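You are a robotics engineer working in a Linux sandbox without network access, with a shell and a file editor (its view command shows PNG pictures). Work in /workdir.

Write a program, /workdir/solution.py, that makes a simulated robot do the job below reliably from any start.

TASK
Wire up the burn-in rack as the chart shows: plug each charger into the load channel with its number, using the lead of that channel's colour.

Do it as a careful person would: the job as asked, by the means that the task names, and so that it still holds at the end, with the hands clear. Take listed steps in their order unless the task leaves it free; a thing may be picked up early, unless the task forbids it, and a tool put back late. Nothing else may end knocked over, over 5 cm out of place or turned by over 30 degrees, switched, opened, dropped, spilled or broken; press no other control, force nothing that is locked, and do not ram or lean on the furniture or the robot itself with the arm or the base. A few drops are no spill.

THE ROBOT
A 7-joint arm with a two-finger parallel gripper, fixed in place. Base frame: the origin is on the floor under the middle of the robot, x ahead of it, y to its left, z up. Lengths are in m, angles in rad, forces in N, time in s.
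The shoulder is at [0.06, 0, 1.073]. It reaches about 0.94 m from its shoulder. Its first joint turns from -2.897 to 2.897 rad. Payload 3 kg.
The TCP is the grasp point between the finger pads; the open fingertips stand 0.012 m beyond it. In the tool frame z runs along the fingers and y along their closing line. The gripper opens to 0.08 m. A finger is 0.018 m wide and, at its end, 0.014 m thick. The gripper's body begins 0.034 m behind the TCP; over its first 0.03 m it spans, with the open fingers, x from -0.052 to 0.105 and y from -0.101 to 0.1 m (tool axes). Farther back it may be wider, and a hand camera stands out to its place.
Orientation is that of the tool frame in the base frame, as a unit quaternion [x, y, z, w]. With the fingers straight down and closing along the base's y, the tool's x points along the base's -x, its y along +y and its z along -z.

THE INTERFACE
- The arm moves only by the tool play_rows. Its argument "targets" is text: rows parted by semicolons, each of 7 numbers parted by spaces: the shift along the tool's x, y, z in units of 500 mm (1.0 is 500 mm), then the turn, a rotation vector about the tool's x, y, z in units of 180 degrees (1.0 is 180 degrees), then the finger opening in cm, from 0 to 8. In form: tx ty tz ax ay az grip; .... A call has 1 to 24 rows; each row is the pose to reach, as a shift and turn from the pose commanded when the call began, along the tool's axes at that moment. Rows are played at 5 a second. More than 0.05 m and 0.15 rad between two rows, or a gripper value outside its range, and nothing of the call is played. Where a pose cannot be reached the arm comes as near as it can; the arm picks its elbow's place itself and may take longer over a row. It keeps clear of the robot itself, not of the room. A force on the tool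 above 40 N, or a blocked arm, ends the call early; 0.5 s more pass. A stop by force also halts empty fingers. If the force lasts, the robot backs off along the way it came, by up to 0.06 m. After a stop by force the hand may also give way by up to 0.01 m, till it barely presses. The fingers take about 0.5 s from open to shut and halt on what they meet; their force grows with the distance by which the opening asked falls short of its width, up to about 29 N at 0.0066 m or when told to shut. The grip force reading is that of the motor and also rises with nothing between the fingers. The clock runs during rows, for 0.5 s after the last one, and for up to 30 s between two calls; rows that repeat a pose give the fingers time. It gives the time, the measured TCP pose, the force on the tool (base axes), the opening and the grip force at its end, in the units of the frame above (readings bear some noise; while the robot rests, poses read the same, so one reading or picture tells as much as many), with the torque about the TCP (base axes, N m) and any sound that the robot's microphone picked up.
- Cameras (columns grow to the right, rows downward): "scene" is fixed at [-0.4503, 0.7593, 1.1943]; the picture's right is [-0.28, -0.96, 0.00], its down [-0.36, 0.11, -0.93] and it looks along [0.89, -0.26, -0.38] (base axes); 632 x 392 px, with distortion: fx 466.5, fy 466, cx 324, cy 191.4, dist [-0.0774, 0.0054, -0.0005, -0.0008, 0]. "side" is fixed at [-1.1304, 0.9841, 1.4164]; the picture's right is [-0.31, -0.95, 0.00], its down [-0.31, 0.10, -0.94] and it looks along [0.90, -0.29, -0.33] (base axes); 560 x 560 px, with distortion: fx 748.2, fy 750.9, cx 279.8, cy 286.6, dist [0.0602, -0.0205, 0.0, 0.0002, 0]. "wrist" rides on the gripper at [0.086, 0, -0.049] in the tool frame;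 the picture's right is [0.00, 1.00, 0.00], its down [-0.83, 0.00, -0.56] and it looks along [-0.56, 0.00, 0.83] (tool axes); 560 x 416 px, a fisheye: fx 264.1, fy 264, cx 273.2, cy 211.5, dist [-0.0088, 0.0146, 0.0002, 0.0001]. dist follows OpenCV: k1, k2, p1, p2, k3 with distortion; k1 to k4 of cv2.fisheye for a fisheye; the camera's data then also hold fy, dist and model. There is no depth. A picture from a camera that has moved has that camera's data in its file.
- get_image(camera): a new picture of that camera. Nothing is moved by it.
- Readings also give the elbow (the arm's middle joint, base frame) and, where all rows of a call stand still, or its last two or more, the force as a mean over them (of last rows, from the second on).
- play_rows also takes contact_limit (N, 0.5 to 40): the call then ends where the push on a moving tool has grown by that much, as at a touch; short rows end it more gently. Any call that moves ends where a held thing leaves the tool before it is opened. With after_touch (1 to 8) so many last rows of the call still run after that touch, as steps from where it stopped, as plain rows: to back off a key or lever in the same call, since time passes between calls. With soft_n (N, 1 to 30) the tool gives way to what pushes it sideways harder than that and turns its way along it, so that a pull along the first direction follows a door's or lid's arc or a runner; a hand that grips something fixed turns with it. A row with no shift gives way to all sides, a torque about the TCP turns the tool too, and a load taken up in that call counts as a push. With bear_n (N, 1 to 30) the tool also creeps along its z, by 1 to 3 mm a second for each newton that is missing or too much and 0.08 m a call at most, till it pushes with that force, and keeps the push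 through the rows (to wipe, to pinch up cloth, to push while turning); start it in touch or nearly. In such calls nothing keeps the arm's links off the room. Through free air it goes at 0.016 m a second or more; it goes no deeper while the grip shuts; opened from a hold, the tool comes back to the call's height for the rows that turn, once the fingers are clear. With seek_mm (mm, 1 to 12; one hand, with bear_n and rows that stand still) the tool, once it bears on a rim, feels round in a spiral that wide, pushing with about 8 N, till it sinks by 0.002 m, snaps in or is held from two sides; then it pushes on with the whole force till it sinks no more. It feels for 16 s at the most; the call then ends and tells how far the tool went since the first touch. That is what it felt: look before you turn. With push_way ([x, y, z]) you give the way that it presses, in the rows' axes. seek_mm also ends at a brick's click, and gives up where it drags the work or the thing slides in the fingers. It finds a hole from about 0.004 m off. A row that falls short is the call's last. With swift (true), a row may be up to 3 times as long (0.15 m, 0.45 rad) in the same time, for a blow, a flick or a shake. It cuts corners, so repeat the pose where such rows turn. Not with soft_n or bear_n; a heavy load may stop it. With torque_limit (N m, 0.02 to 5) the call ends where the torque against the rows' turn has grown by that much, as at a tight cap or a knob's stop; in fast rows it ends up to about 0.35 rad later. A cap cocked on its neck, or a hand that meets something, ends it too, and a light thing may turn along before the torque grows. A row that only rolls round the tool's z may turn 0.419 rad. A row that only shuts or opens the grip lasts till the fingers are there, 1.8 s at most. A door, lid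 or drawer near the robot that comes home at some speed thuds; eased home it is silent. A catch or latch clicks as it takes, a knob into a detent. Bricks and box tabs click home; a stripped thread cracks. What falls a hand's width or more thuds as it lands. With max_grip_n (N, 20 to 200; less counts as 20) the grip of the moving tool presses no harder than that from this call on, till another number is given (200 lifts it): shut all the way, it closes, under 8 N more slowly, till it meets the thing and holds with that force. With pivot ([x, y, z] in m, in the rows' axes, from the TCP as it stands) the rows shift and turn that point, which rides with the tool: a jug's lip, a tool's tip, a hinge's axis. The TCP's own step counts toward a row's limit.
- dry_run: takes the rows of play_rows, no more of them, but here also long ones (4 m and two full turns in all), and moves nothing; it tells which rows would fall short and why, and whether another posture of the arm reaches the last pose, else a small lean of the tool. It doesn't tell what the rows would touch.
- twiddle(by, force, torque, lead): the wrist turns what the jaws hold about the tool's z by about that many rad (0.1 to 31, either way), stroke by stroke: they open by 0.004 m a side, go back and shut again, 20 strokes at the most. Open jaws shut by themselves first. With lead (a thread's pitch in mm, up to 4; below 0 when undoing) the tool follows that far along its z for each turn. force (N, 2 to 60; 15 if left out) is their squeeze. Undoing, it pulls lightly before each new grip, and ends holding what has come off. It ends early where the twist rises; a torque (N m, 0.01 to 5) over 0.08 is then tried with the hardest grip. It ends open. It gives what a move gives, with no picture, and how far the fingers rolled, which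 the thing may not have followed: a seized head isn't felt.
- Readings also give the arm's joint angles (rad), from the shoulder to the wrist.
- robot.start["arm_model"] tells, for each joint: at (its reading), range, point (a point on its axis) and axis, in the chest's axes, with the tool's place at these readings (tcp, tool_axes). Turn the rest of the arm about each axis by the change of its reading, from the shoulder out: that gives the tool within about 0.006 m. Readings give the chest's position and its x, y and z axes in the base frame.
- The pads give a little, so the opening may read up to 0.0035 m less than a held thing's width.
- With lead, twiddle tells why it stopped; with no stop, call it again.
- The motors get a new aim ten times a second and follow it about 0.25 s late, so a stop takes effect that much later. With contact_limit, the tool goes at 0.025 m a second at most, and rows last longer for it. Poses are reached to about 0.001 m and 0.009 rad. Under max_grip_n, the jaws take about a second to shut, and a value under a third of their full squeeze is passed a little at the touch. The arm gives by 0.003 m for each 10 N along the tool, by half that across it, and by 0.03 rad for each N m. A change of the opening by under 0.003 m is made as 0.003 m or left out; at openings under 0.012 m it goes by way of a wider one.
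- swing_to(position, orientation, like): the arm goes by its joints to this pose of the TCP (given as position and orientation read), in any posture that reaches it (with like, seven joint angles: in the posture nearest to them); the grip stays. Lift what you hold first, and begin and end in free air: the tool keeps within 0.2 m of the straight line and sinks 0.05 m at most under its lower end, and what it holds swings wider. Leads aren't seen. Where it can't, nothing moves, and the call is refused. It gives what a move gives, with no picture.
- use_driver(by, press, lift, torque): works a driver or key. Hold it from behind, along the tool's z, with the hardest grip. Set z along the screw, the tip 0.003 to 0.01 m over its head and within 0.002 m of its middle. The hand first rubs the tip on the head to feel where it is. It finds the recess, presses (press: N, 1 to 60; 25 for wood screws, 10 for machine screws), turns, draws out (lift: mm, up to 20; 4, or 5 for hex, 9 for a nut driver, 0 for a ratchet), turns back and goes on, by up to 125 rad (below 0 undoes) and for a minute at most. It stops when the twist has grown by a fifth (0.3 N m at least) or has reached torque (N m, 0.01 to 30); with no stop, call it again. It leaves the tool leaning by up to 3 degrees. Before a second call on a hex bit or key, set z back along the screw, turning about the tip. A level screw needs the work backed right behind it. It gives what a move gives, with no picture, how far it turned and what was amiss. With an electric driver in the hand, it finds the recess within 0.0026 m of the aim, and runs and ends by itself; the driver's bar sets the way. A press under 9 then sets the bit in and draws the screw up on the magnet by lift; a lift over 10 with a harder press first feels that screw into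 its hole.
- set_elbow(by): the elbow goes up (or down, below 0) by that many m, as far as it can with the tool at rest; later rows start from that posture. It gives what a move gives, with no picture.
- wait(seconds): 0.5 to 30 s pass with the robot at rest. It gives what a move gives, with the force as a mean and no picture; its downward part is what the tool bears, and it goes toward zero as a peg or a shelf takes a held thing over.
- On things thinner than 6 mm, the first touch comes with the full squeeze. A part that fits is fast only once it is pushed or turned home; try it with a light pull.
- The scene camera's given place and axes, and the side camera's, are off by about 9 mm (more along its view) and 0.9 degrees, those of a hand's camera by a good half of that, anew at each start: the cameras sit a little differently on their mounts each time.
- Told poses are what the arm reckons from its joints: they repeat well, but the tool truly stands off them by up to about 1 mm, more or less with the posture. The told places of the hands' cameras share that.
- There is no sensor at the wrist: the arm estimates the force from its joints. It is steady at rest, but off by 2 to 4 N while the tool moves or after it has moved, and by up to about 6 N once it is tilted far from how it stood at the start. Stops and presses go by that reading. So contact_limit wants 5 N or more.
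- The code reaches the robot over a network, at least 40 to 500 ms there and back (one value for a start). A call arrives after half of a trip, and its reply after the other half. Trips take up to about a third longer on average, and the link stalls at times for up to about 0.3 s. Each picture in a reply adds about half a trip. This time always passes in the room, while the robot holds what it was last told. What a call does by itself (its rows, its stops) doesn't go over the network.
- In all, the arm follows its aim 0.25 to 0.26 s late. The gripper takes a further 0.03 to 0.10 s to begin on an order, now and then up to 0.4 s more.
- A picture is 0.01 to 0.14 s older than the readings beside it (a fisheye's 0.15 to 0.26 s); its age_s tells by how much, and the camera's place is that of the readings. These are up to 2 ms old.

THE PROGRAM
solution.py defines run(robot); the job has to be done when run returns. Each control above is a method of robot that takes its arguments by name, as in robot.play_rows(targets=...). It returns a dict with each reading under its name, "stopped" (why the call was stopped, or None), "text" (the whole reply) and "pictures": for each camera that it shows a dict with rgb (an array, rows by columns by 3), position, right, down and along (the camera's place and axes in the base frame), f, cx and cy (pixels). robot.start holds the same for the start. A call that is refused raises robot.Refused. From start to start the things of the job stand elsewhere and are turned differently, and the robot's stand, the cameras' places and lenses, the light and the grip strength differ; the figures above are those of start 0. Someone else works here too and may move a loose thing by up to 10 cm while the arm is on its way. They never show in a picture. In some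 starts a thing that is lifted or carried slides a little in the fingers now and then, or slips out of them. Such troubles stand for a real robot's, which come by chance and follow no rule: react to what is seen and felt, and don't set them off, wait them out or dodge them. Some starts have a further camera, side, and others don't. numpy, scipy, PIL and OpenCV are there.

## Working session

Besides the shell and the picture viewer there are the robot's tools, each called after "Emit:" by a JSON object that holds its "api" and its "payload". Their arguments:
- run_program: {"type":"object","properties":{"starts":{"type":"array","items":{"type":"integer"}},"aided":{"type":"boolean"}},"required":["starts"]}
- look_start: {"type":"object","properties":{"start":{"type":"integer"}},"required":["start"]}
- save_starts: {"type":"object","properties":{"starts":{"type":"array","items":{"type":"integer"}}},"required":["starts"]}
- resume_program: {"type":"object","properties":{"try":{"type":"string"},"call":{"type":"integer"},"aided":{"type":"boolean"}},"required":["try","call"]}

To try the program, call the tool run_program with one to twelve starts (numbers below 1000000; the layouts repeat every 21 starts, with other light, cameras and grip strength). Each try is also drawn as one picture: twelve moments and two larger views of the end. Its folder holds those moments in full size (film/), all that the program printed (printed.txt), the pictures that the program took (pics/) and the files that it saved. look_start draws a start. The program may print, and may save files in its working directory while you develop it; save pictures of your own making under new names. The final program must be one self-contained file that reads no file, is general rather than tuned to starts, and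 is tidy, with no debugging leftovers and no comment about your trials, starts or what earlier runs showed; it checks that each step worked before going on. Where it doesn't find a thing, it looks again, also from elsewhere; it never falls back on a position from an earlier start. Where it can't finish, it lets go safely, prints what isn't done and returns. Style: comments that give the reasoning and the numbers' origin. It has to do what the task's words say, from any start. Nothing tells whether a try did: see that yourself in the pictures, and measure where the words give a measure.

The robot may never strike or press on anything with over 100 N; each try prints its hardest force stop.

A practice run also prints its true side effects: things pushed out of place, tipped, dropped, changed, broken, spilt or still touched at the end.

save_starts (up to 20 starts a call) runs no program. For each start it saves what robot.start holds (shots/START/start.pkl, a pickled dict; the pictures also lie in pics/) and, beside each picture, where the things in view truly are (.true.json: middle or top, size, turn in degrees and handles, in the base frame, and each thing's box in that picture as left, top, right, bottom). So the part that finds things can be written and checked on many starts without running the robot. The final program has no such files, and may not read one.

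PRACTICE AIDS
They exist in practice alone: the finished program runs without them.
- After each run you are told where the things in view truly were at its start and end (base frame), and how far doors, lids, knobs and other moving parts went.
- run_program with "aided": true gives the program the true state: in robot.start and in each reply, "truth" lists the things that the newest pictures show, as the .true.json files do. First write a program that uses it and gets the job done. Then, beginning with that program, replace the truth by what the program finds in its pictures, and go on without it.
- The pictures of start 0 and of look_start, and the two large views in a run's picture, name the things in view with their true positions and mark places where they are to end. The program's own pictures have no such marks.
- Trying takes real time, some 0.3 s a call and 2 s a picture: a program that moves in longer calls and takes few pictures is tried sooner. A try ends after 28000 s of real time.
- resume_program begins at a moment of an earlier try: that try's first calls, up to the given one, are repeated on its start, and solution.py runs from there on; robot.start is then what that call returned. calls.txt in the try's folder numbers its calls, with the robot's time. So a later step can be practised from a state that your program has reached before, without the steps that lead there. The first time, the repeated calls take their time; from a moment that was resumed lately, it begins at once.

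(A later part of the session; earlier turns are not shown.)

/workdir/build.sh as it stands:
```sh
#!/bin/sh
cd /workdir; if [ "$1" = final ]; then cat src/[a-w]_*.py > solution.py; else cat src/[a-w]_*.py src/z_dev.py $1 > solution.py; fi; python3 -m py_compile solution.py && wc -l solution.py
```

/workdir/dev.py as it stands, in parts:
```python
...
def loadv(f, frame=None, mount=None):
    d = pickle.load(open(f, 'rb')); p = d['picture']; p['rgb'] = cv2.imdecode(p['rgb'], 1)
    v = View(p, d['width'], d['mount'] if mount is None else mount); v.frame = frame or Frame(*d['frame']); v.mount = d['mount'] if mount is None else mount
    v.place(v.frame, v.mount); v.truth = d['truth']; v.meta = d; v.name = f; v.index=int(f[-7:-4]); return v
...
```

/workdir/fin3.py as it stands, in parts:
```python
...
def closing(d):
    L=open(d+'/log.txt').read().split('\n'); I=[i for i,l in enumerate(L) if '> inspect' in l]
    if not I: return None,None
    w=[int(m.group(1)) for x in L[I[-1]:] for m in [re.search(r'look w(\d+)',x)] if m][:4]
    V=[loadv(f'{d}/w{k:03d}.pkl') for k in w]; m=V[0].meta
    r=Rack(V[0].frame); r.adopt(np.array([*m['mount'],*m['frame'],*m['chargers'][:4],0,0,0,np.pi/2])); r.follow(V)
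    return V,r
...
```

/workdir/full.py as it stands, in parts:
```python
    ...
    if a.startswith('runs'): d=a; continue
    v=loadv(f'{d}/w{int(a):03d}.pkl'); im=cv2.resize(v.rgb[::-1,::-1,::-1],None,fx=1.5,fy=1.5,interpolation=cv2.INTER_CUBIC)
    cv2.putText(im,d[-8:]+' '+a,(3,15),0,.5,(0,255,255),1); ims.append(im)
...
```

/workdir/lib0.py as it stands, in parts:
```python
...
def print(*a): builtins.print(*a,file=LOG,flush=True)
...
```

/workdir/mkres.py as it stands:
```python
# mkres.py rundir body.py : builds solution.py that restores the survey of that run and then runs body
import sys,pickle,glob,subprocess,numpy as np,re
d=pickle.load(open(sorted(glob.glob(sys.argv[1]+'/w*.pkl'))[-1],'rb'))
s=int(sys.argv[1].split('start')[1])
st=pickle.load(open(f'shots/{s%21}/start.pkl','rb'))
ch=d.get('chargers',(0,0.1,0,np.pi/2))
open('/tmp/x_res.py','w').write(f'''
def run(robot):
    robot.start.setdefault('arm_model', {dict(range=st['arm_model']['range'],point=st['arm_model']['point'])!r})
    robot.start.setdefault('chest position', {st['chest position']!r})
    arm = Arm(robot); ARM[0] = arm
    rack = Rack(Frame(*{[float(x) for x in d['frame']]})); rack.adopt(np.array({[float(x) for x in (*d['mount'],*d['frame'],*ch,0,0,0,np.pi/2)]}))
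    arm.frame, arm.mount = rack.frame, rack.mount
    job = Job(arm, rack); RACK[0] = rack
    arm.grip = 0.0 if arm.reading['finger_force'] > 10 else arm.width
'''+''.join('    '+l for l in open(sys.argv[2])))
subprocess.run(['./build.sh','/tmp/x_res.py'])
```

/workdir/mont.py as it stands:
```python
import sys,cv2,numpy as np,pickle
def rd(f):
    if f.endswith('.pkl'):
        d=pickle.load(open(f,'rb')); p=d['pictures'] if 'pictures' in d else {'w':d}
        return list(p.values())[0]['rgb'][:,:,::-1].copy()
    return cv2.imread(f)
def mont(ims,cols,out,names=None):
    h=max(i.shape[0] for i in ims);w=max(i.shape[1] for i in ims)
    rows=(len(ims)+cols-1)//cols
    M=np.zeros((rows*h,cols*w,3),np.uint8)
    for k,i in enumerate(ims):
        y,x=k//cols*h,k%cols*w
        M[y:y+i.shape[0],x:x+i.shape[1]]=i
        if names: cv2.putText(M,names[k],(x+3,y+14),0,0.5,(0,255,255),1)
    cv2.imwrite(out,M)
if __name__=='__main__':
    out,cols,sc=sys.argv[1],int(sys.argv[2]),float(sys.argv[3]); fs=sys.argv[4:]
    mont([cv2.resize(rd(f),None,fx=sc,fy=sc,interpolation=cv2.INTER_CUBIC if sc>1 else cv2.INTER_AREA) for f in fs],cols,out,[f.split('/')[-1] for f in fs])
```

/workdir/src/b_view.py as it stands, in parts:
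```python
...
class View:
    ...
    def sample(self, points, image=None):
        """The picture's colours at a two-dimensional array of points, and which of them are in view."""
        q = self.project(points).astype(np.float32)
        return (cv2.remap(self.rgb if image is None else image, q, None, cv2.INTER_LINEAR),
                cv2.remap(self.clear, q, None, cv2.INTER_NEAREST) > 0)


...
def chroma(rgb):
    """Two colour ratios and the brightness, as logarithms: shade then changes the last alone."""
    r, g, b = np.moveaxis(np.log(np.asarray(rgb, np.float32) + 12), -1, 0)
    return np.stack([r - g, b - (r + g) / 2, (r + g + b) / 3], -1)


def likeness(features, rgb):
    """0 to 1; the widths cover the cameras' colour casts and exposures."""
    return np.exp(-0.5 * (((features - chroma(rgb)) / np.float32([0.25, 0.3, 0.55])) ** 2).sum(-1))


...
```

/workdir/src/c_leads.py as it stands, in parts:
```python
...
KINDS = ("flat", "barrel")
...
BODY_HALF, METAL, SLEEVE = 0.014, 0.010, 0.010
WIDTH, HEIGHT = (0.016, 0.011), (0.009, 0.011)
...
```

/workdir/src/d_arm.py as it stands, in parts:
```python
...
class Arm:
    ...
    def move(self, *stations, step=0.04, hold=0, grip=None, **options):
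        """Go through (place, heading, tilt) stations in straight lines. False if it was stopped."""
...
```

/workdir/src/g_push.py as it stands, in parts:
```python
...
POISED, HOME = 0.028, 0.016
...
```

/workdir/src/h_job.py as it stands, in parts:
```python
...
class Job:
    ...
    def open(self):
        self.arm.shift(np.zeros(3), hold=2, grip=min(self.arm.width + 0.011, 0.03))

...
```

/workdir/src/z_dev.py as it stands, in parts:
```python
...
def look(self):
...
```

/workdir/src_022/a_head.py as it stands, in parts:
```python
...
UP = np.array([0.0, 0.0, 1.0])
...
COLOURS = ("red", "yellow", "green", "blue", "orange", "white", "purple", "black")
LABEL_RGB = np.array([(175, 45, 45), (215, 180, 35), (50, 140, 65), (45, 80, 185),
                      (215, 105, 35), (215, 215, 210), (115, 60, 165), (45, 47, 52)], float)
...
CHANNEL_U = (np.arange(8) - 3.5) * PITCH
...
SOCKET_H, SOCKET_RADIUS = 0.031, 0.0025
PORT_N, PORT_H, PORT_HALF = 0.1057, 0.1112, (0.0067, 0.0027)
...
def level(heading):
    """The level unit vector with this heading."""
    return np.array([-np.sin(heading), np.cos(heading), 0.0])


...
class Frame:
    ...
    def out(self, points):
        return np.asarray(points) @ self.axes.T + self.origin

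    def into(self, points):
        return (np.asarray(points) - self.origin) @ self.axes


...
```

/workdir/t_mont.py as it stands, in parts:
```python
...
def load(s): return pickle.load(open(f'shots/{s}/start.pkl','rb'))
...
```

View /workdir/v/a.png

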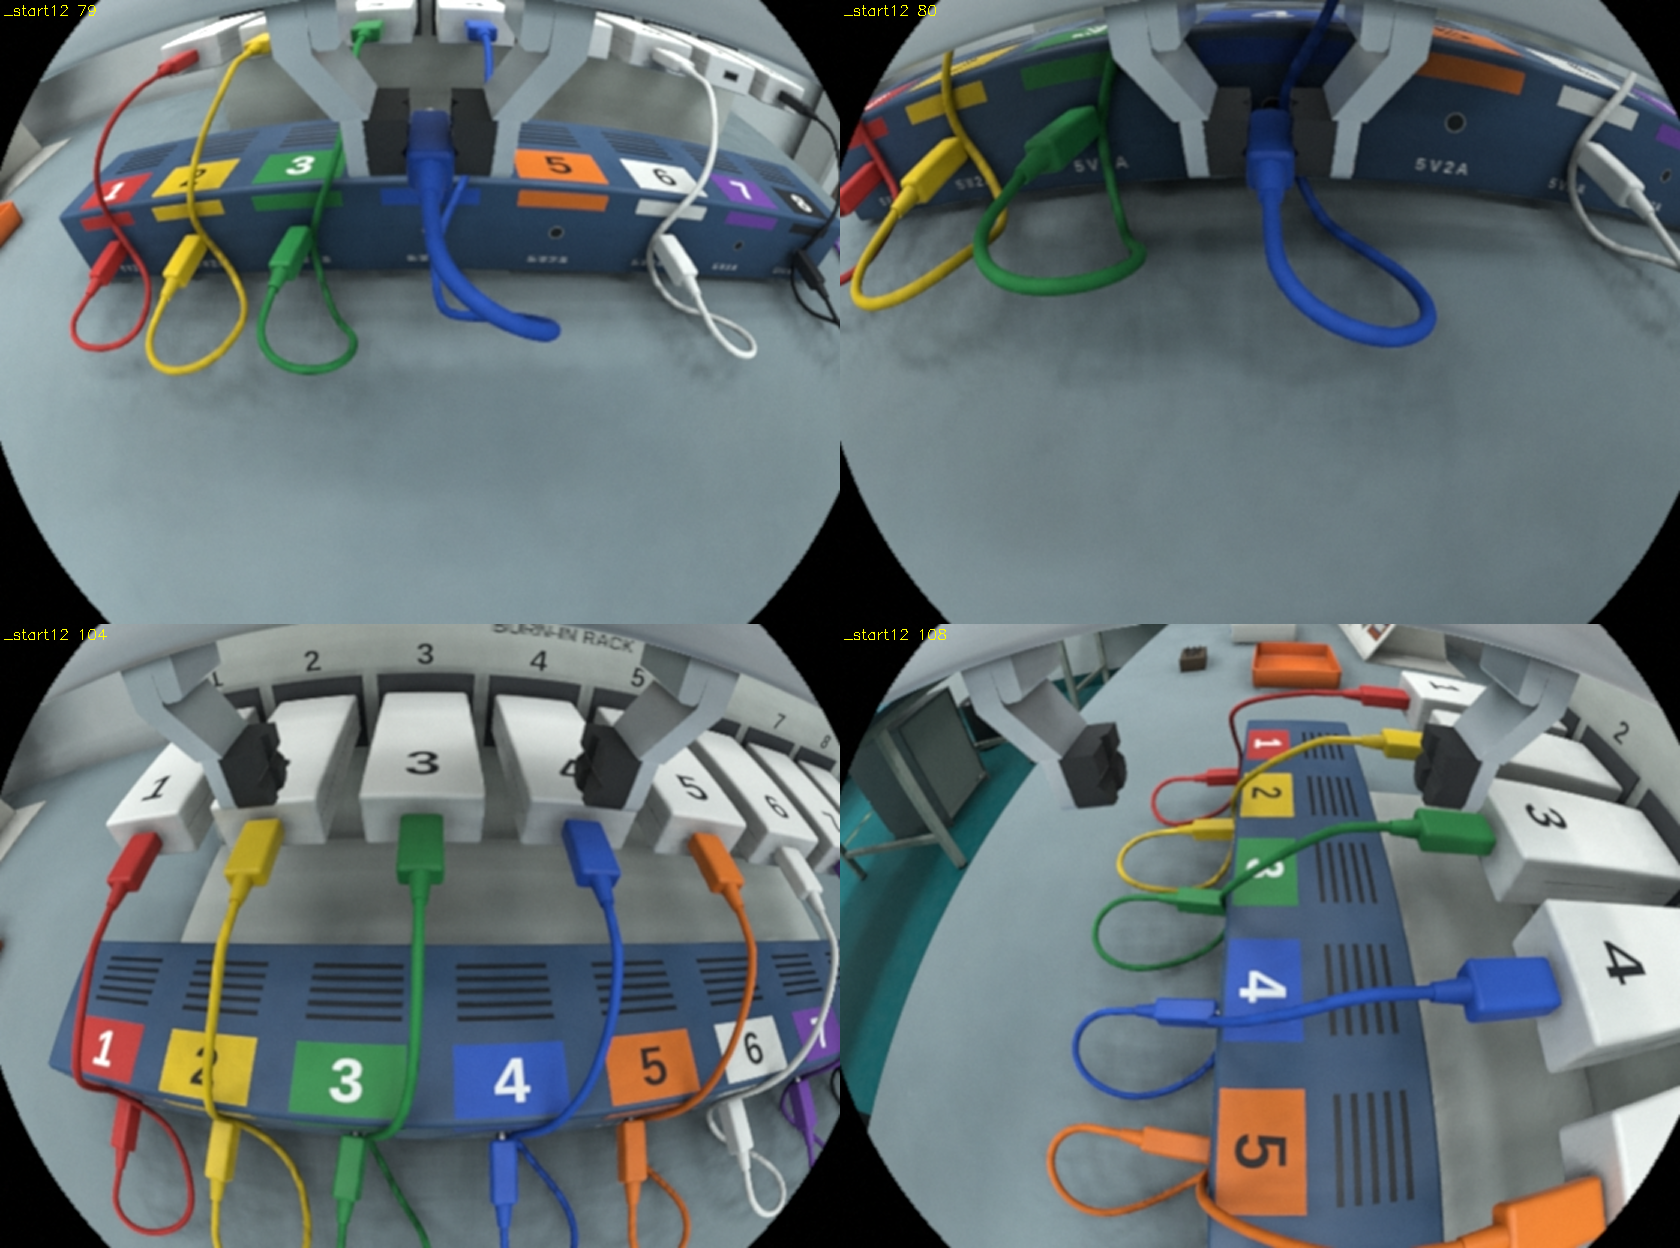

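```bash
cd /workdir && for d in runs/022_* ; do echo -n "$(( ${d##*start} % 21 )):"$(grep '^ *rack' $d/log.txt | awk -F, '{print $11}')" "; done; echo; grep -B4 -A3 "> push_home 2 1" runs/023_start12/log.txt | cut -c1-130; grep -h "< take" runs/023_start{12,15,19}/log.txt | grep barrel | cut -c1-110
```

```text
0: -0.0057 1: 0.0123 2: 0.0001 3: -0.0196 4: -0.0081 5: 0.0 6: 0.0002 7: -0.0047 8: -0.0027 9: 0.0 10: 0.0144 11: 0.0205 
       #221 t416 24 at [-92.6, -71.3, 109.9] miss 1.0 h0.74 t0.05 q7 -0.39 F [0.3, -1.0, 0.0] w 0.0103  Q [1.58, 0.48, -0.27, 2.05
       #222 t419 8 at [-92.5, -60.7, 110.1] miss 0.8 h-0.01 t0.05 q7 0.31 F [-0.0, -0.9, -1.4] w 0.0103  Q [1.74, 0.53, -0.44, 2.0
       look w057 [-0.0925, -0.0607, 0.1099] t 418.8
       edges 0.1118 138 bank [0.0006, -0.0005, 0.0, -0.0078]
       > push_home 2 1 
         #224 t421 7 at [-93.1, -31.2, 40.5] miss 0.5 h-0.00 t0.05 q7 0.24 F [-0.6, -0.8, 0.1] w 0.0103  Q [1.65, 0.74, -0.37, 1.8
         #225 t422 3 at [-93.2, -31.2, 40.6] miss 0.5 h-0.01 t0.05 q7 0.25 F [0.6, -0.6, -0.6] w 0.0103  Q [1.65, 0.74, -0.37, 1.8
         #226 t423 1 at [-93.2, -31.2, 40.6] miss 0.0 h-0.01 t0.05 q7 0.25 F [1.1, -0.4, -0.8] w 0.0103  Q [1.65, 0.74, -0.37, 1.8
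       < take P(black barrel [0.1683, -0.1877, 0.0059] h2.85 p0.04 r0.33 m0.11)
       < take P(red barrel [-0.2135, -0.1613, 0.006] h-2.88 p-0.05 r-0.05 m0.03)
       < take P(yellow barrel [-0.2323, -0.1806, 0.0065] h2.76 p-0.08 r-0.01 m0.03)
       < take P(green barrel [-0.0376, -0.1599, 0.0058] h-2.60 p-0.06 r0.02 m0.03)
       < take P(white barrel [0.0759, -0.1759, 0.0056] h3.08 p-0.10 r0.06 m0.06)
       < take P(blue barrel [-0.026, -0.1739, 0.005] h-3.01 p-0.01 r-0.04 m0.02)
       < take P(orange barrel [0.007, -0.1821, 0.0049] h3.09 p0.01 r0.08 m0.03)
       < take P(purple barrel [0.1403, -0.168, 0.0049] h-2.81 p-0.02 r0.08 m0.03)
       < take P(purple barrel [0.1466, -0.1857, 0.0081] h-2.88 p-0.10 r-0.19 m0.04)
       < take P(black barrel [0.1478, -0.1869, 0.0058] h2.91 p0.09 r0.30 m0.13)
       < take P(red barrel [-0.1861, -0.1567, 0.0067] h-2.65 p-0.02 r-0.16 m0.04)
       < take P(yellow barrel [-0.186, -0.1717, 0.0048] h-3.06 p0.01 r0.05 m0.03)
       < take P(green barrel [-0.0894, -0.1758, 0.0053] h-2.83 p-0.08 r-0.08 m0.03)
       < take P(blue barrel [-0.0851, -0.1741, 0.0052] h3.02 p-0.05 r-0.07 m0.03)
       < take P(orange barrel [0.0258, -0.1762, 0.0049] h-2.80 p-0.01 r0.09 m0.03)
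       < take P(white barrel [0.0655, -0.1854, 0.0046] h-3.05 p-0.07 r0.01 m0.04)
       < take P(black barrel [0.1784, -0.1762, 0.0062] h3.13 p0.04 r0.45 m0.07)
       < take P(white barrel [0.0842, -0.1766, 0.0053] h-2.87 p-0.06 r0.00 m0.04)
       < take P(green barrel [-0.0452, -0.1753, 0.0061] h-2.65 p-0.06 r0.01 m0.03)
       < take P(orange barrel [0.0183, -0.1757, 0.0066] h-2.92 p-0.03 r0.27 m0.03)
       < take P(purple barrel [0.1313, -0.1832, 0.005] h-3.02 p-0.01 r0.06 m0.03)
       < take P(blue barrel [-0.0443, -0.17, 0.0052] h-2.84 p-0.01 r-0.06 m0.03)
       < take P(red barrel [-0.1656, -0.1836, 0.0051] h-2.76 p-0.00 r-0.09 m0.03)
       < take P(yellow barrel [-0.1872, -0.1811, 0.0053] h2.92 p-0.03 r-0.06 m0.03)
```

```bash
cd /workdir && grep -A12 "< take P(green barrel" runs/023_start12/log.txt | grep -E "offset|POISED" ; cat > /tmp/b.py <<'E'
u=CHANNEL_U[2]; t=0.05; h=0.0405; P=(np.array([u,-0.0312,h]),0.0,t); top=(np.array([u,-0.06,0.11]),0.0,t)
def S(du,n,hh=h): return (np.array([u+du,n,hh]),0.0,t)
V=[[S(0,-0.043)],
   [S(0.03,-0.045,0.11),S(0.022,-0.033)],
   [S(0,-0.1,0.11),S(0,-0.1)],
   [S(0.025,-0.08,0.11),S(0.025,-0.08),S(0.02,-0.036)],
   [S(-0.06,-0.06,0.11),S(-0.022,-0.033)],
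   [S(0.03,-0.045,0.11),S(0.022,-0.030),S(-0.014,-0.030)],
   [S(-0.06,-0.09,0.11),S(-0.06,-0.09,0.06),S(0,-0.07,0.045)],
   [S(0.06,-0.09,0.11),S(0.06,-0.09,0.06),S(0.02,-0.05,0.042)],
   ]
arm.look()
for v in V:
    arm.move(*v,step=0.02,hold=2); arm.look()
    arm.move(P,step=0.02,hold=3); arm.look()
    arm.move(S(0,-0.05),S(0,-0.1,0.11),top,step=0.02,hold=3)
E
python3 mkres.py runs/023_start12 /tmp/b.py
```

```text
         TRUE err [-1.5, 0.2, 0.6] pitch -0.0559 0.0 offset [-0.003, -0.0, 0.0098]
         POISED 58 [-0.003, -0.0, 0.0098] 0.0494
1518 solution.py
```

Emit:
{"api": "resume_program", "payload": {"try": "023_start12", "call": 222, "aided": true}}

```text
start 12: the program ran to its end; ended at 483 s after 41 calls; force stops 0; side effects: bi green lead b is still touched; picture: runs/025_start12/film.png
truly, at the start (base frame, m): red lead middle [0.176, 0.523, 0.742]; red flat plug middle [0.203, 0.612, 0.745], turned -29.0 degrees; red barrel plug middle [0.238, 0.593, 0.745], turned -29.0 degrees; yellow lead middle [0.018, 0.636, 0.742]; yellow flat plug middle [0.043, 0.726, 0.745], turned -28.0 degrees; yellow barrel plug middle [0.078, 0.708, 0.745], turned -28.0 degrees; green lead middle [0.283, 0.422, 0.742]; green flat plug middle [0.333, 0.502, 0.745], turned -45.0 degrees; green barrel plug middle [0.362, 0.474, 0.745], turned -45.0 degrees; blue lead middle [0.115, 0.563, 0.742]; blue flat plug middle [0.129, 0.655, 0.745], turned -20.0 degrees; blue barrel plug middle [0.166, 0.641, 0.745], turned -20.0 degrees; orange lead middle [0.356, 0.254, 0.742]; orange flat plug middle [0.432, 0.31, 0.745], turned -66.0 degrees; orange barrel plug middle [0.448, 0.273, 0.745], turned -66.0 degrees; white lead middle [0.236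, 0.464, 0.742]
truly, at the end (base frame, m): red lead middle [0.18, 0.696, 0.796]; red flat plug middle [0.256, 0.761, 0.852], turned -45.0 degrees; red barrel plug middle [0.165, 0.709, 0.772], turned -24.0 degrees; yellow lead middle [0.219, 0.651, 0.787]; yellow flat plug middle [0.299, 0.717, 0.852], turned -45.0 degrees; yellow barrel plug middle [0.207, 0.666, 0.771], turned -50.0 degrees; green lead middle [0.244, 0.596, 0.816]; green flat plug middle [0.343, 0.674, 0.852], turned -45.0 degrees; green barrel plug middle [0.224, 0.593, 0.841], turned -45.0 degrees; blue lead middle [0.106, 0.55, 0.742]; blue flat plug middle [0.094, 0.631, 0.745], turned -24.0 degrees; blue barrel plug middle [0.165, 0.641, 0.745], turned -26.0 degrees; orange lead middle [0.356, 0.254, 0.742]; orange flat plug middle [0.432, 0.31, 0.745], turned -66.0 degrees; orange barrel plug middle [0.448, 0.273, 0.745], turned -66.0 degrees; white lead middle [0.236, 0.464, 0.742]
```

```bash
cd /workdir && cat > mid.py <<'E'
# mid.py dir idx... : the middle of hand pictures
exec(open('dev.py').read())
ims=[]
for a in sys.argv[1:]:
    if a.startswith('runs'): d=a; continue
    v=loadv(f'{d}/w{int(a):03d}.pkl'); im=cv2.resize(v.rgb[::-1,::-1,::-1][0:270,140:440],None,fx=1.2,fy=1.2,interpolation=cv2.INTER_CUBIC)
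    cv2.putText(im,d[-8:]+' '+a,(3,15),0,.5,(0,255,255),1); ims.append(im)
mont(ims,min(4,len(ims)),'v/a.png')
E
python3 mid.py runs/025_start12 $(seq 1 16)
```

```text
(no output)
```

View /workdir/v/a.png

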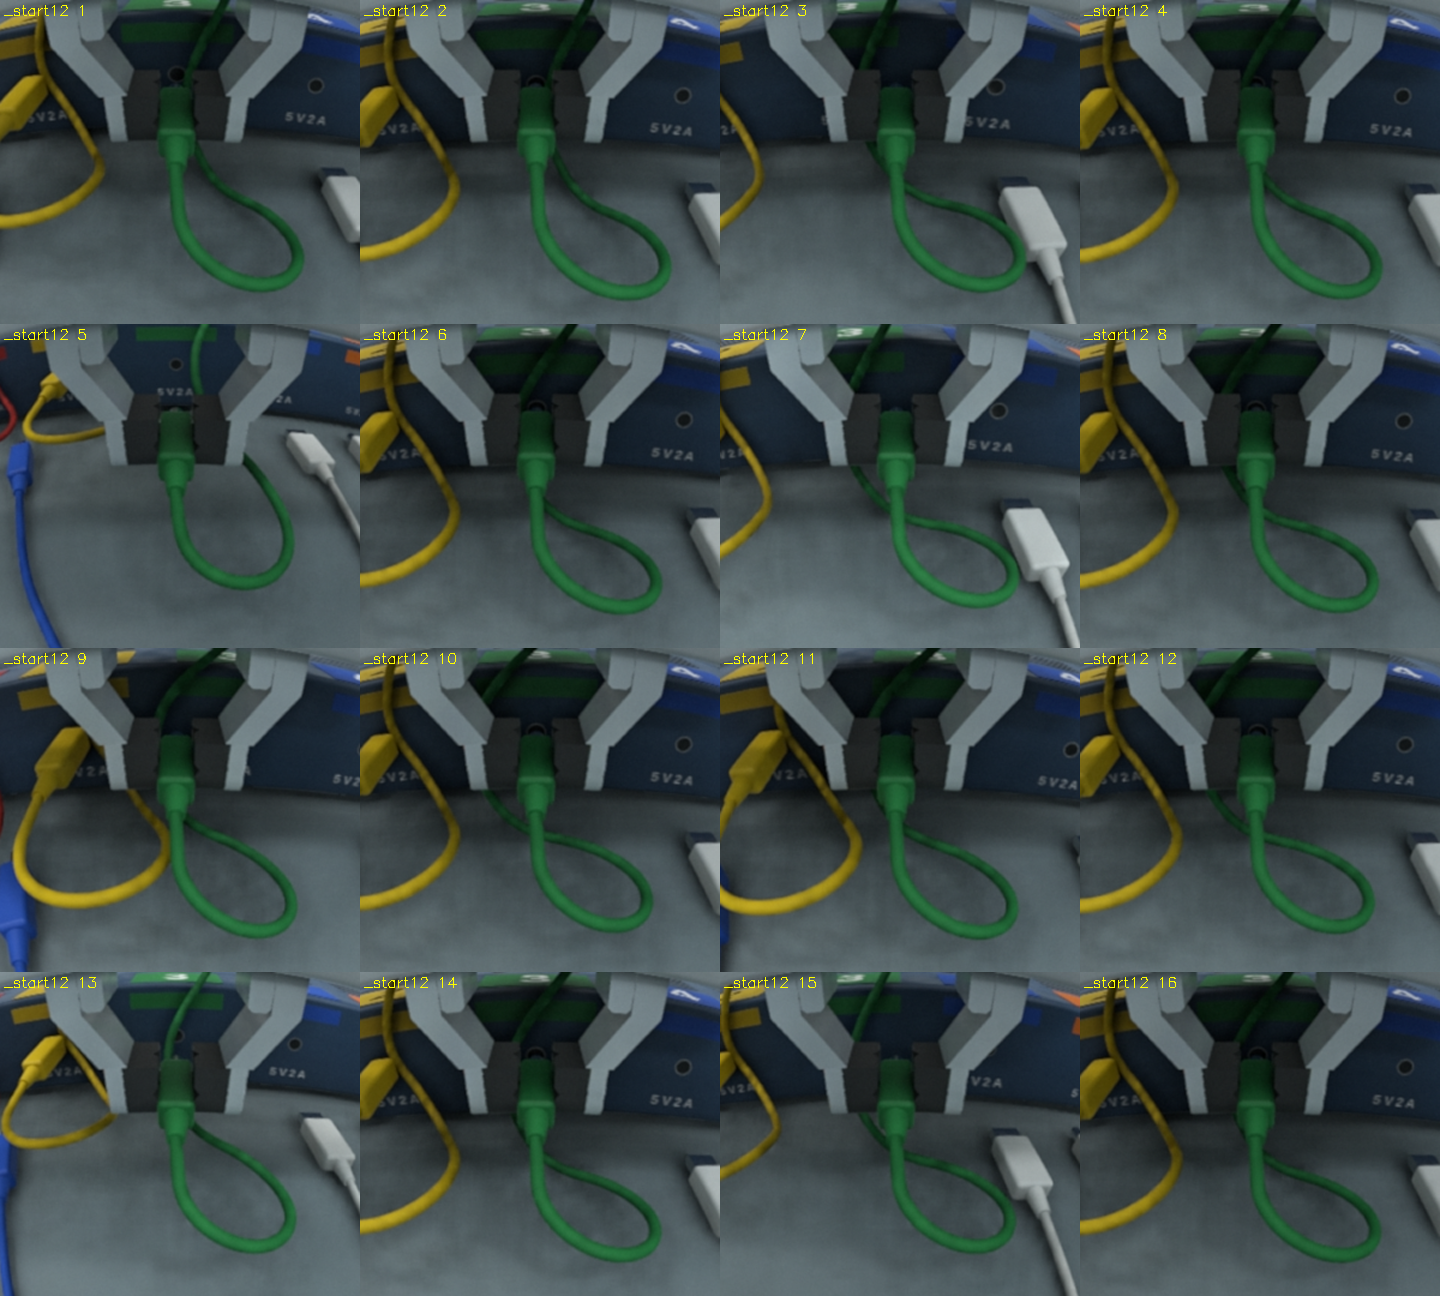

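```bash
cd /workdir && python3 fin3.py runs/023_start{13,14,18,2}; cp v/a.png v/b.png; python3 mid.py runs/023_start13 43 44 runs/023_start10 86 87
```

```text
(no output)
```

View /workdir/v/b.png

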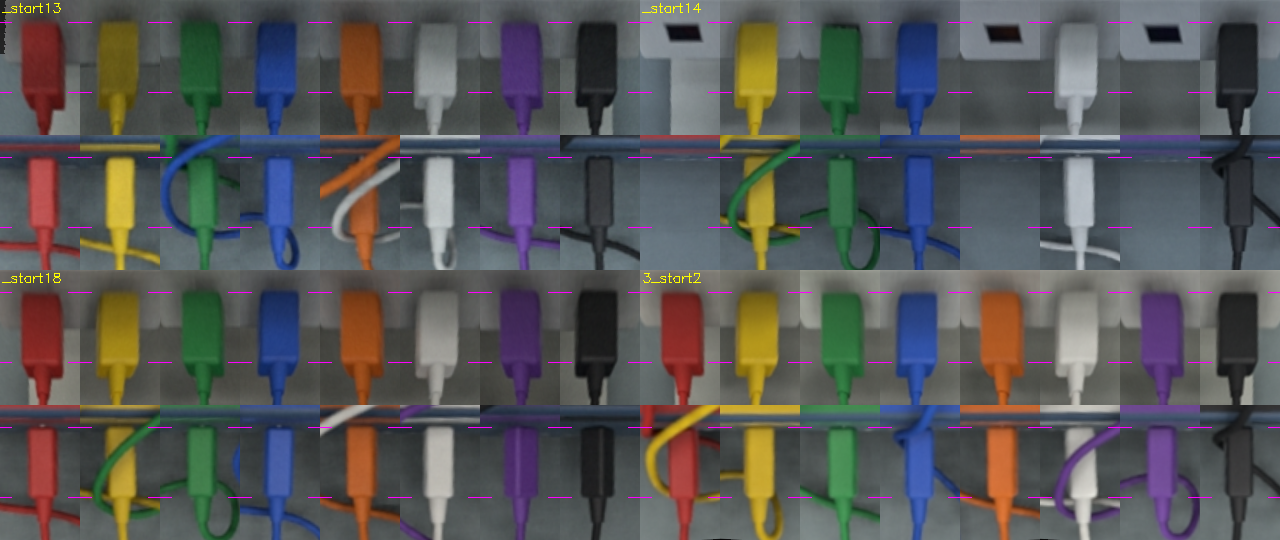

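View /workdir/v/a.png

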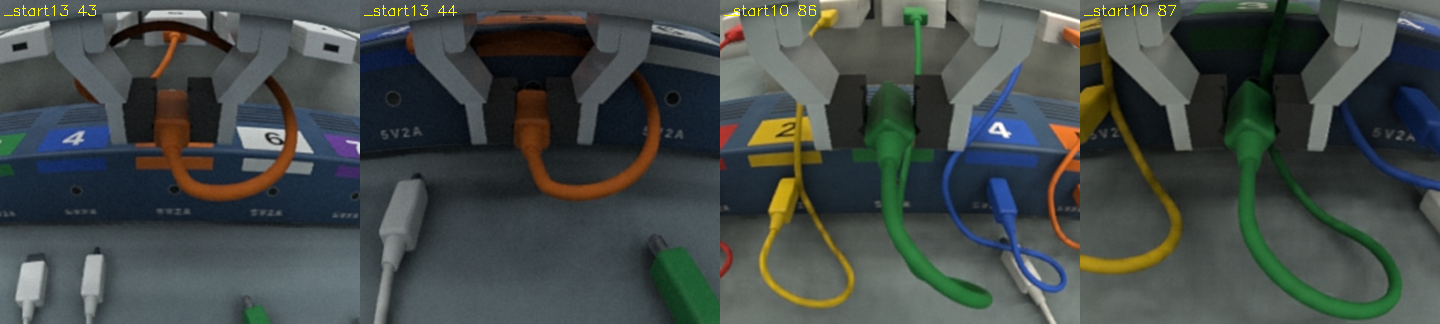

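```bash
cd /workdir && cat > t31.py <<'E'
exec(open('fin3.py').read().split("if __name__")[0])
def standing_out(view, mouth, heading, channel, kind):
    cell, way = 0.0005, level(heading)
    across, along = np.meshgrid(np.arange(-26, 27) * cell, np.arange(-109.5, 10) * cell)
    top = mouth + UP * HEIGHT[kind] / 2
    features = chroma(view.sample(top + along[..., None] * way + across[..., None] * np.cross(way, UP))[0])
    lane, middle = abs(across) < WIDTH[kind] / 2 - 0.001, abs(along + 0.018) < 0.009
    core = features[lane & middle]
    own = np.median(core[np.argsort(-likeness(core, LABEL_RGB[channel]))[:len(core) // 3]], 0)
    tint = np.linalg.norm(own[:2])
    spread = np.array([P[0], P[0], P[1]]) + np.array([P[2],P[2],P[3]]) * tint
    match = np.exp(-0.5 * (((features - own) / spread) ** 2).sum(-1))
    sight = top - way * (HOME + BODY_HALF) - view.at
    length = 2 * BODY_HALF + HEIGHT[kind] * max(sight @ way / -sight[2], 0)*P[5]
    outs = np.arange(-6, 21) * cell
    def step(at): return np.sign(at - along) * (abs(at - along) < P[4])
    S = np.array([[(match * lane * step(front)).sum(), -(match * lane * step(front - length)).sum()] for front in BODY_HALF - HOME - outs])
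    contrast = match[middle & lane].mean() - match[middle & (abs(across) > WIDTH[kind] / 2 + 0.002)].mean()
    return outs[S.sum(1).argmax()], outs[S[:,0].argmax()], outs[S[:,1].argmax()], contrast, likeness(own,LABEL_RGB[channel])
if not os.path.exists('/tmp/closing.pkl'):
    D=[]
    for d in sorted(glob.glob('runs/023_*')):
        V,r=closing(d)
        if V: D.append((d,V,r))
    pickle.dump(D,open('/tmp/closing.pkl','wb'))
D=pickle.load(open('/tmp/closing.pkl','rb'))
P=eval(sys.argv[1]); A=[]
for d,V,r in D:
    T={t['name']:t for v in V for t in v.truth or []}
    for kind,(face,h) in enumerate(((r.chargers,PORT_H),(r.bank,SOCKET_H))):
        row=[]
        for c in range(8):
            mouth=face.out((CHANNEL_U[c],0,h)); o=standing_out(V[c//2],mouth,face.yaw-np.pi/2,c,kind)
            t=T.get('%s %s plug'%(COLOURS[c],KINDS[kind])); tr=-face.into(r.frame.into(t['centre']))[1]-HOME if t else np.nan
            row.append('%4.1f/%4.1f/%4.1f'%tuple(np.array(o[:3])*1000)+('(%4.1f)'%(tr*1000) if t and tr<.1 else '')); A.append((kind,c,*o,tr))
        if len(sys.argv)>2: print(d[-2:],kind,*row)
A=np.array(A); A[:,[2,3,4,7]]*=1000
gone=A[:,5]<0.2; print('gone',A[gone][:,[0,1,5,6,7]].round(2).tolist()); print('min contrast',np.sort(A[~gone,5])[:5].round(2),'min like',np.sort(A[~gone,6])[:5].round(2))
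for k in (0,1):
    B=A[(A[:,0]==k)&~gone]; print(k,'mean',np.nanmean(B[:,[2,3,4,7]],0).round(2),'sd vs truth',np.nanstd(B[:,2:5]-B[:,7:8],0).round(2),'by colour',[B[B[:,1]==c,2].mean().round(1) for c in range(8)])
E
python3 t31.py "(0.12,0.25,0.25,0.4,0.003,1)" v
```

```text
t1 0 -1.0/-0.5/-3.0(-0.5)  0.0/ 0.0/-3.0(-0.6) -2.5/-2.0/-3.0(-0.7) -2.0/-2.0/-3.0(-0.8) -1.0/-0.5/-3.0(-1.0) -1.5/-1.0/-3.0 -1.5/-0.5/-3.0 -1.0/-1.0/-3.0
t1 1 -1.0/-1.0/ 6.5( 0.5) -1.5/-1.5/ 5.5(-0.3) -1.5/-1.5/ 8.0(-0.1) -1.0/-1.0/ 8.0( 0.1)  4.5/ 5.5/ 0.0( 0.3) -0.5/-0.5/-0.5 -0.5/-0.5/ 7.5  0.0/ 0.0/ 9.0
10 0 -1.5/-1.0/-3.0(-2.3) -0.5/-0.5/-3.0(-2.2) -0.5/-0.5/-3.0(-2.1) -0.5/ 0.0/-3.0(-1.9) -1.0/-0.5/-3.0(-1.8) -0.5/ 0.0/-3.0 -1.5/-1.0/-3.0 -1.0/-1.0/-3.0
10 1 -2.5/-2.5/-2.0(-1.9) -2.5/-3.0/-2.0(-1.9)  0.5/ 1.0/ 0.0( 0.2) -1.0/-0.5/ 7.5(-2.0) -2.5/-2.5/ 7.5(-1.3) -1.0/-1.0/-1.5 -1.5/-2.5/ 8.0 -0.5/-0.5/-2.0
12 0 -1.5/-1.0/-3.0(-1.3) -1.0/-1.0/-3.0(-0.6) -1.0/-0.5/-3.0(-1.3) -1.0/-0.5/-3.0(-1.3) -1.0/-0.5/-3.0(-1.3) -1.0/-1.0/ 2.0 -1.5/-0.5/-3.0 -1.0/-1.0/ 2.5
12 1 -2.0/-2.0/-1.5(-0.7)  0.0/ 0.0/ 0.0( 0.9)  0.0/ 0.0/ 0.5( 1.1)  2.0/ 2.0/ 2.0( 2.7)  0.0/ 0.0/ 0.0( 0.7)  0.0/-0.5/ 0.5  2.0/ 2.0/ 2.0  2.0/ 2.0/ 1.5
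13 0 -1.5/-1.0/-3.0(-1.7) -1.0/-0.5/-3.0(-1.7) -1.5/-1.0/-3.0(-1.7) -1.0/-1.0/-3.0(-1.7) -0.5/ 0.0/-3.0(-1.7) -0.5/ 0.0/-3.0 -1.0/-0.5/-2.5 -2.0/-2.0/-3.0
13 1 -1.0/-1.0/ 8.5(-0.7) -1.0/-1.0/ 9.0(-0.7) -0.5/-0.5/-1.0(-0.7) -1.0/-0.5/ 8.0(-1.4)  0.5/ 0.5/ 2.5( 1.4) -0.5/-0.5/-1.0 -1.0/-1.0/ 6.5 -0.5/ 0.0/ 9.0
14 0  6.5/ 6.5/10.0  0.0/ 0.0/-3.0(-1.7)  0.5/ 1.0/-0.5(-0.2) -1.0/-0.5/-3.0(-1.5)  6.0/ 6.0/ 6.0 -0.5/ 0.0/-3.0  7.0/ 7.0/-3.0 -1.5/-1.5/-3.0
14 1 -2.5/-2.5/ 1.5 -2.0/-2.0/ 7.5(-1.2) -0.5/ 0.0/-1.5(-1.1) -1.0/-1.0/ 7.0(-1.0) -2.0/-2.0/ 1.0 -0.5/-0.5/ 8.5 -2.5/-2.5/ 2.0  0.0/ 0.0/-1.0
15 0 -1.5/-1.0/-3.0(-1.8) -1.0/-0.5/-3.0(-1.6) -1.5/-1.0/-3.0(-1.5) -1.5/-0.5/-3.0(-2.1) -1.0/-0.5/-3.0(-2.0) -1.0/-0.5/-3.0 -1.0/-0.5/-2.5 -2.0/-1.5/-2.5
15 1 -1.0/-1.0/-1.5(-0.5) -2.0/-2.0/ 7.5(-1.2) -1.0/-0.5/10.0(-1.3) -1.0/-0.5/ 8.5(-1.3) -2.0/-2.0/ 7.0(-0.6)  0.5/ 0.5/ 0.0 -0.5/-0.5/ 8.5 -0.5/ 0.0/ 9.0
18 0 -0.5/-0.5/-3.0(-1.2) -0.5/ 0.0/-3.0(-1.9) -1.5/-1.0/-3.0(-1.9) -1.5/-1.5/-3.0(-1.9) -1.5/-1.0/-3.0(-2.0) -1.5/-0.5/-3.0 -2.5/-2.0/-3.0 -2.5/-2.0/-3.0
18 1 -1.5/-1.5/ 7.5(-1.7) -1.5/-1.5/-2.0(-2.3) -1.0/-1.0/-2.0(-1.5) -0.5/-0.5/ 9.0(-1.5) -1.5/-1.5/ 6.5(-2.1) -0.5/-0.5/-1.0 -1.0/-1.0/-1.0  0.0/ 0.0/ 9.0
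19 0 -1.0/-1.0/-3.0(-1.3) -0.5/-0.5/-3.0(-1.3) -1.5/-1.0/-3.0(-1.3) -1.5/-1.5/-3.0(-1.3) -1.0/-0.5/-3.0(-1.3) -0.5/-0.5/-3.0 -1.5/-1.0/-3.0 -3.0/-2.0/-3.0
19 1 -1.5/-1.0/-1.5( 0.1) -1.5/-1.0/-1.5(-0.1) -0.5/-0.5/-2.0(-0.2) -1.0/-0.5/-2.0(-0.3) -1.5/-1.0/ 7.5(-0.4) -0.5/-0.5/10.0 -1.0/-0.5/ 8.5 -0.5/-0.5/-2.0
t2 0 -1.0/-0.5/-3.0(-0.4) -0.5/-0.5/-3.0(-1.1) -1.0/-0.5/-2.5(-1.1) -0.5/-0.5/-3.0(-1.0) -1.0/-1.0/-3.0(-1.0) -1.5/-0.5/-3.0 -1.0/-0.5/-3.0 -1.5/-1.5/-3.0
t2 1  0.5/ 1.5/-0.5( 0.5) -2.0/-2.0/-0.5(-0.2) -1.0/-0.5/-1.0(-0.1)  0.5/ 0.5/ 9.0(-0.1) -2.0/-2.0/ 4.0(-0.8) -0.5/-0.5/ 9.0 -1.0/-1.0/-1.0  0.5/ 0.5/ 8.5
20 0 -1.0/-1.0/-3.0(-1.1) -0.5/-0.5/-3.0(-1.0) -1.0/-0.5/-2.5(-0.9) -1.0/-0.5/-3.0(-1.5) -1.0/-0.5/-3.0(-1.4) -0.5/ 0.0/-3.0  0.0/ 0.0/-1.5 -1.0/-1.0/-2.5
20 1 -1.5/-1.0/-3.0(-0.5) -1.5/-1.5/ 7.0(-0.4) -1.0/-1.0/-2.0(-0.3) -1.0/-0.5/-1.5(-0.9)  0.5/ 2.0/-0.5(-0.0) -1.0/-1.0/-1.5 -1.0/-1.0/ 8.0 -0.5/-0.5/-2.0
gone [[0.0, 0.0, 0.07, 0.0, 235.36], [0.0, 4.0, 0.03, 0.0, 221.11], [0.0, 6.0, 0.04, 0.01, nan], [1.0, 0.0, 0.0, 0.0, 145.4], [1.0, 4.0, 0.01, 0.0, 111.13], [1.0, 6.0, 0.01, 0.01, nan]]
min contrast [0.38 0.38 0.39 0.4  0.41] min like [0.14 0.16 0.16 0.16 0.2 ]
0 mean [-1.1  -0.74 -2.77 -1.39] sd vs truth [0.65 0.68 0.49] by colour [np.float64(-1.2), np.float64(-0.6), np.float64(-1.2), np.float64(-1.2), np.float64(-1.0), np.float64(-0.9), np.float64(-1.3), np.float64(-1.6)]
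1 mean [-0.68 -0.56  3.25 -0.52] sd vs truth [1.01 1.19 4.72] by colour [np.float64(-1.3), np.float64(-1.6), np.float64(-0.6), np.float64(-0.5), np.float64(-0.4), np.float64(-0.4), np.float64(-0.6), np.float64(0.0)]
```

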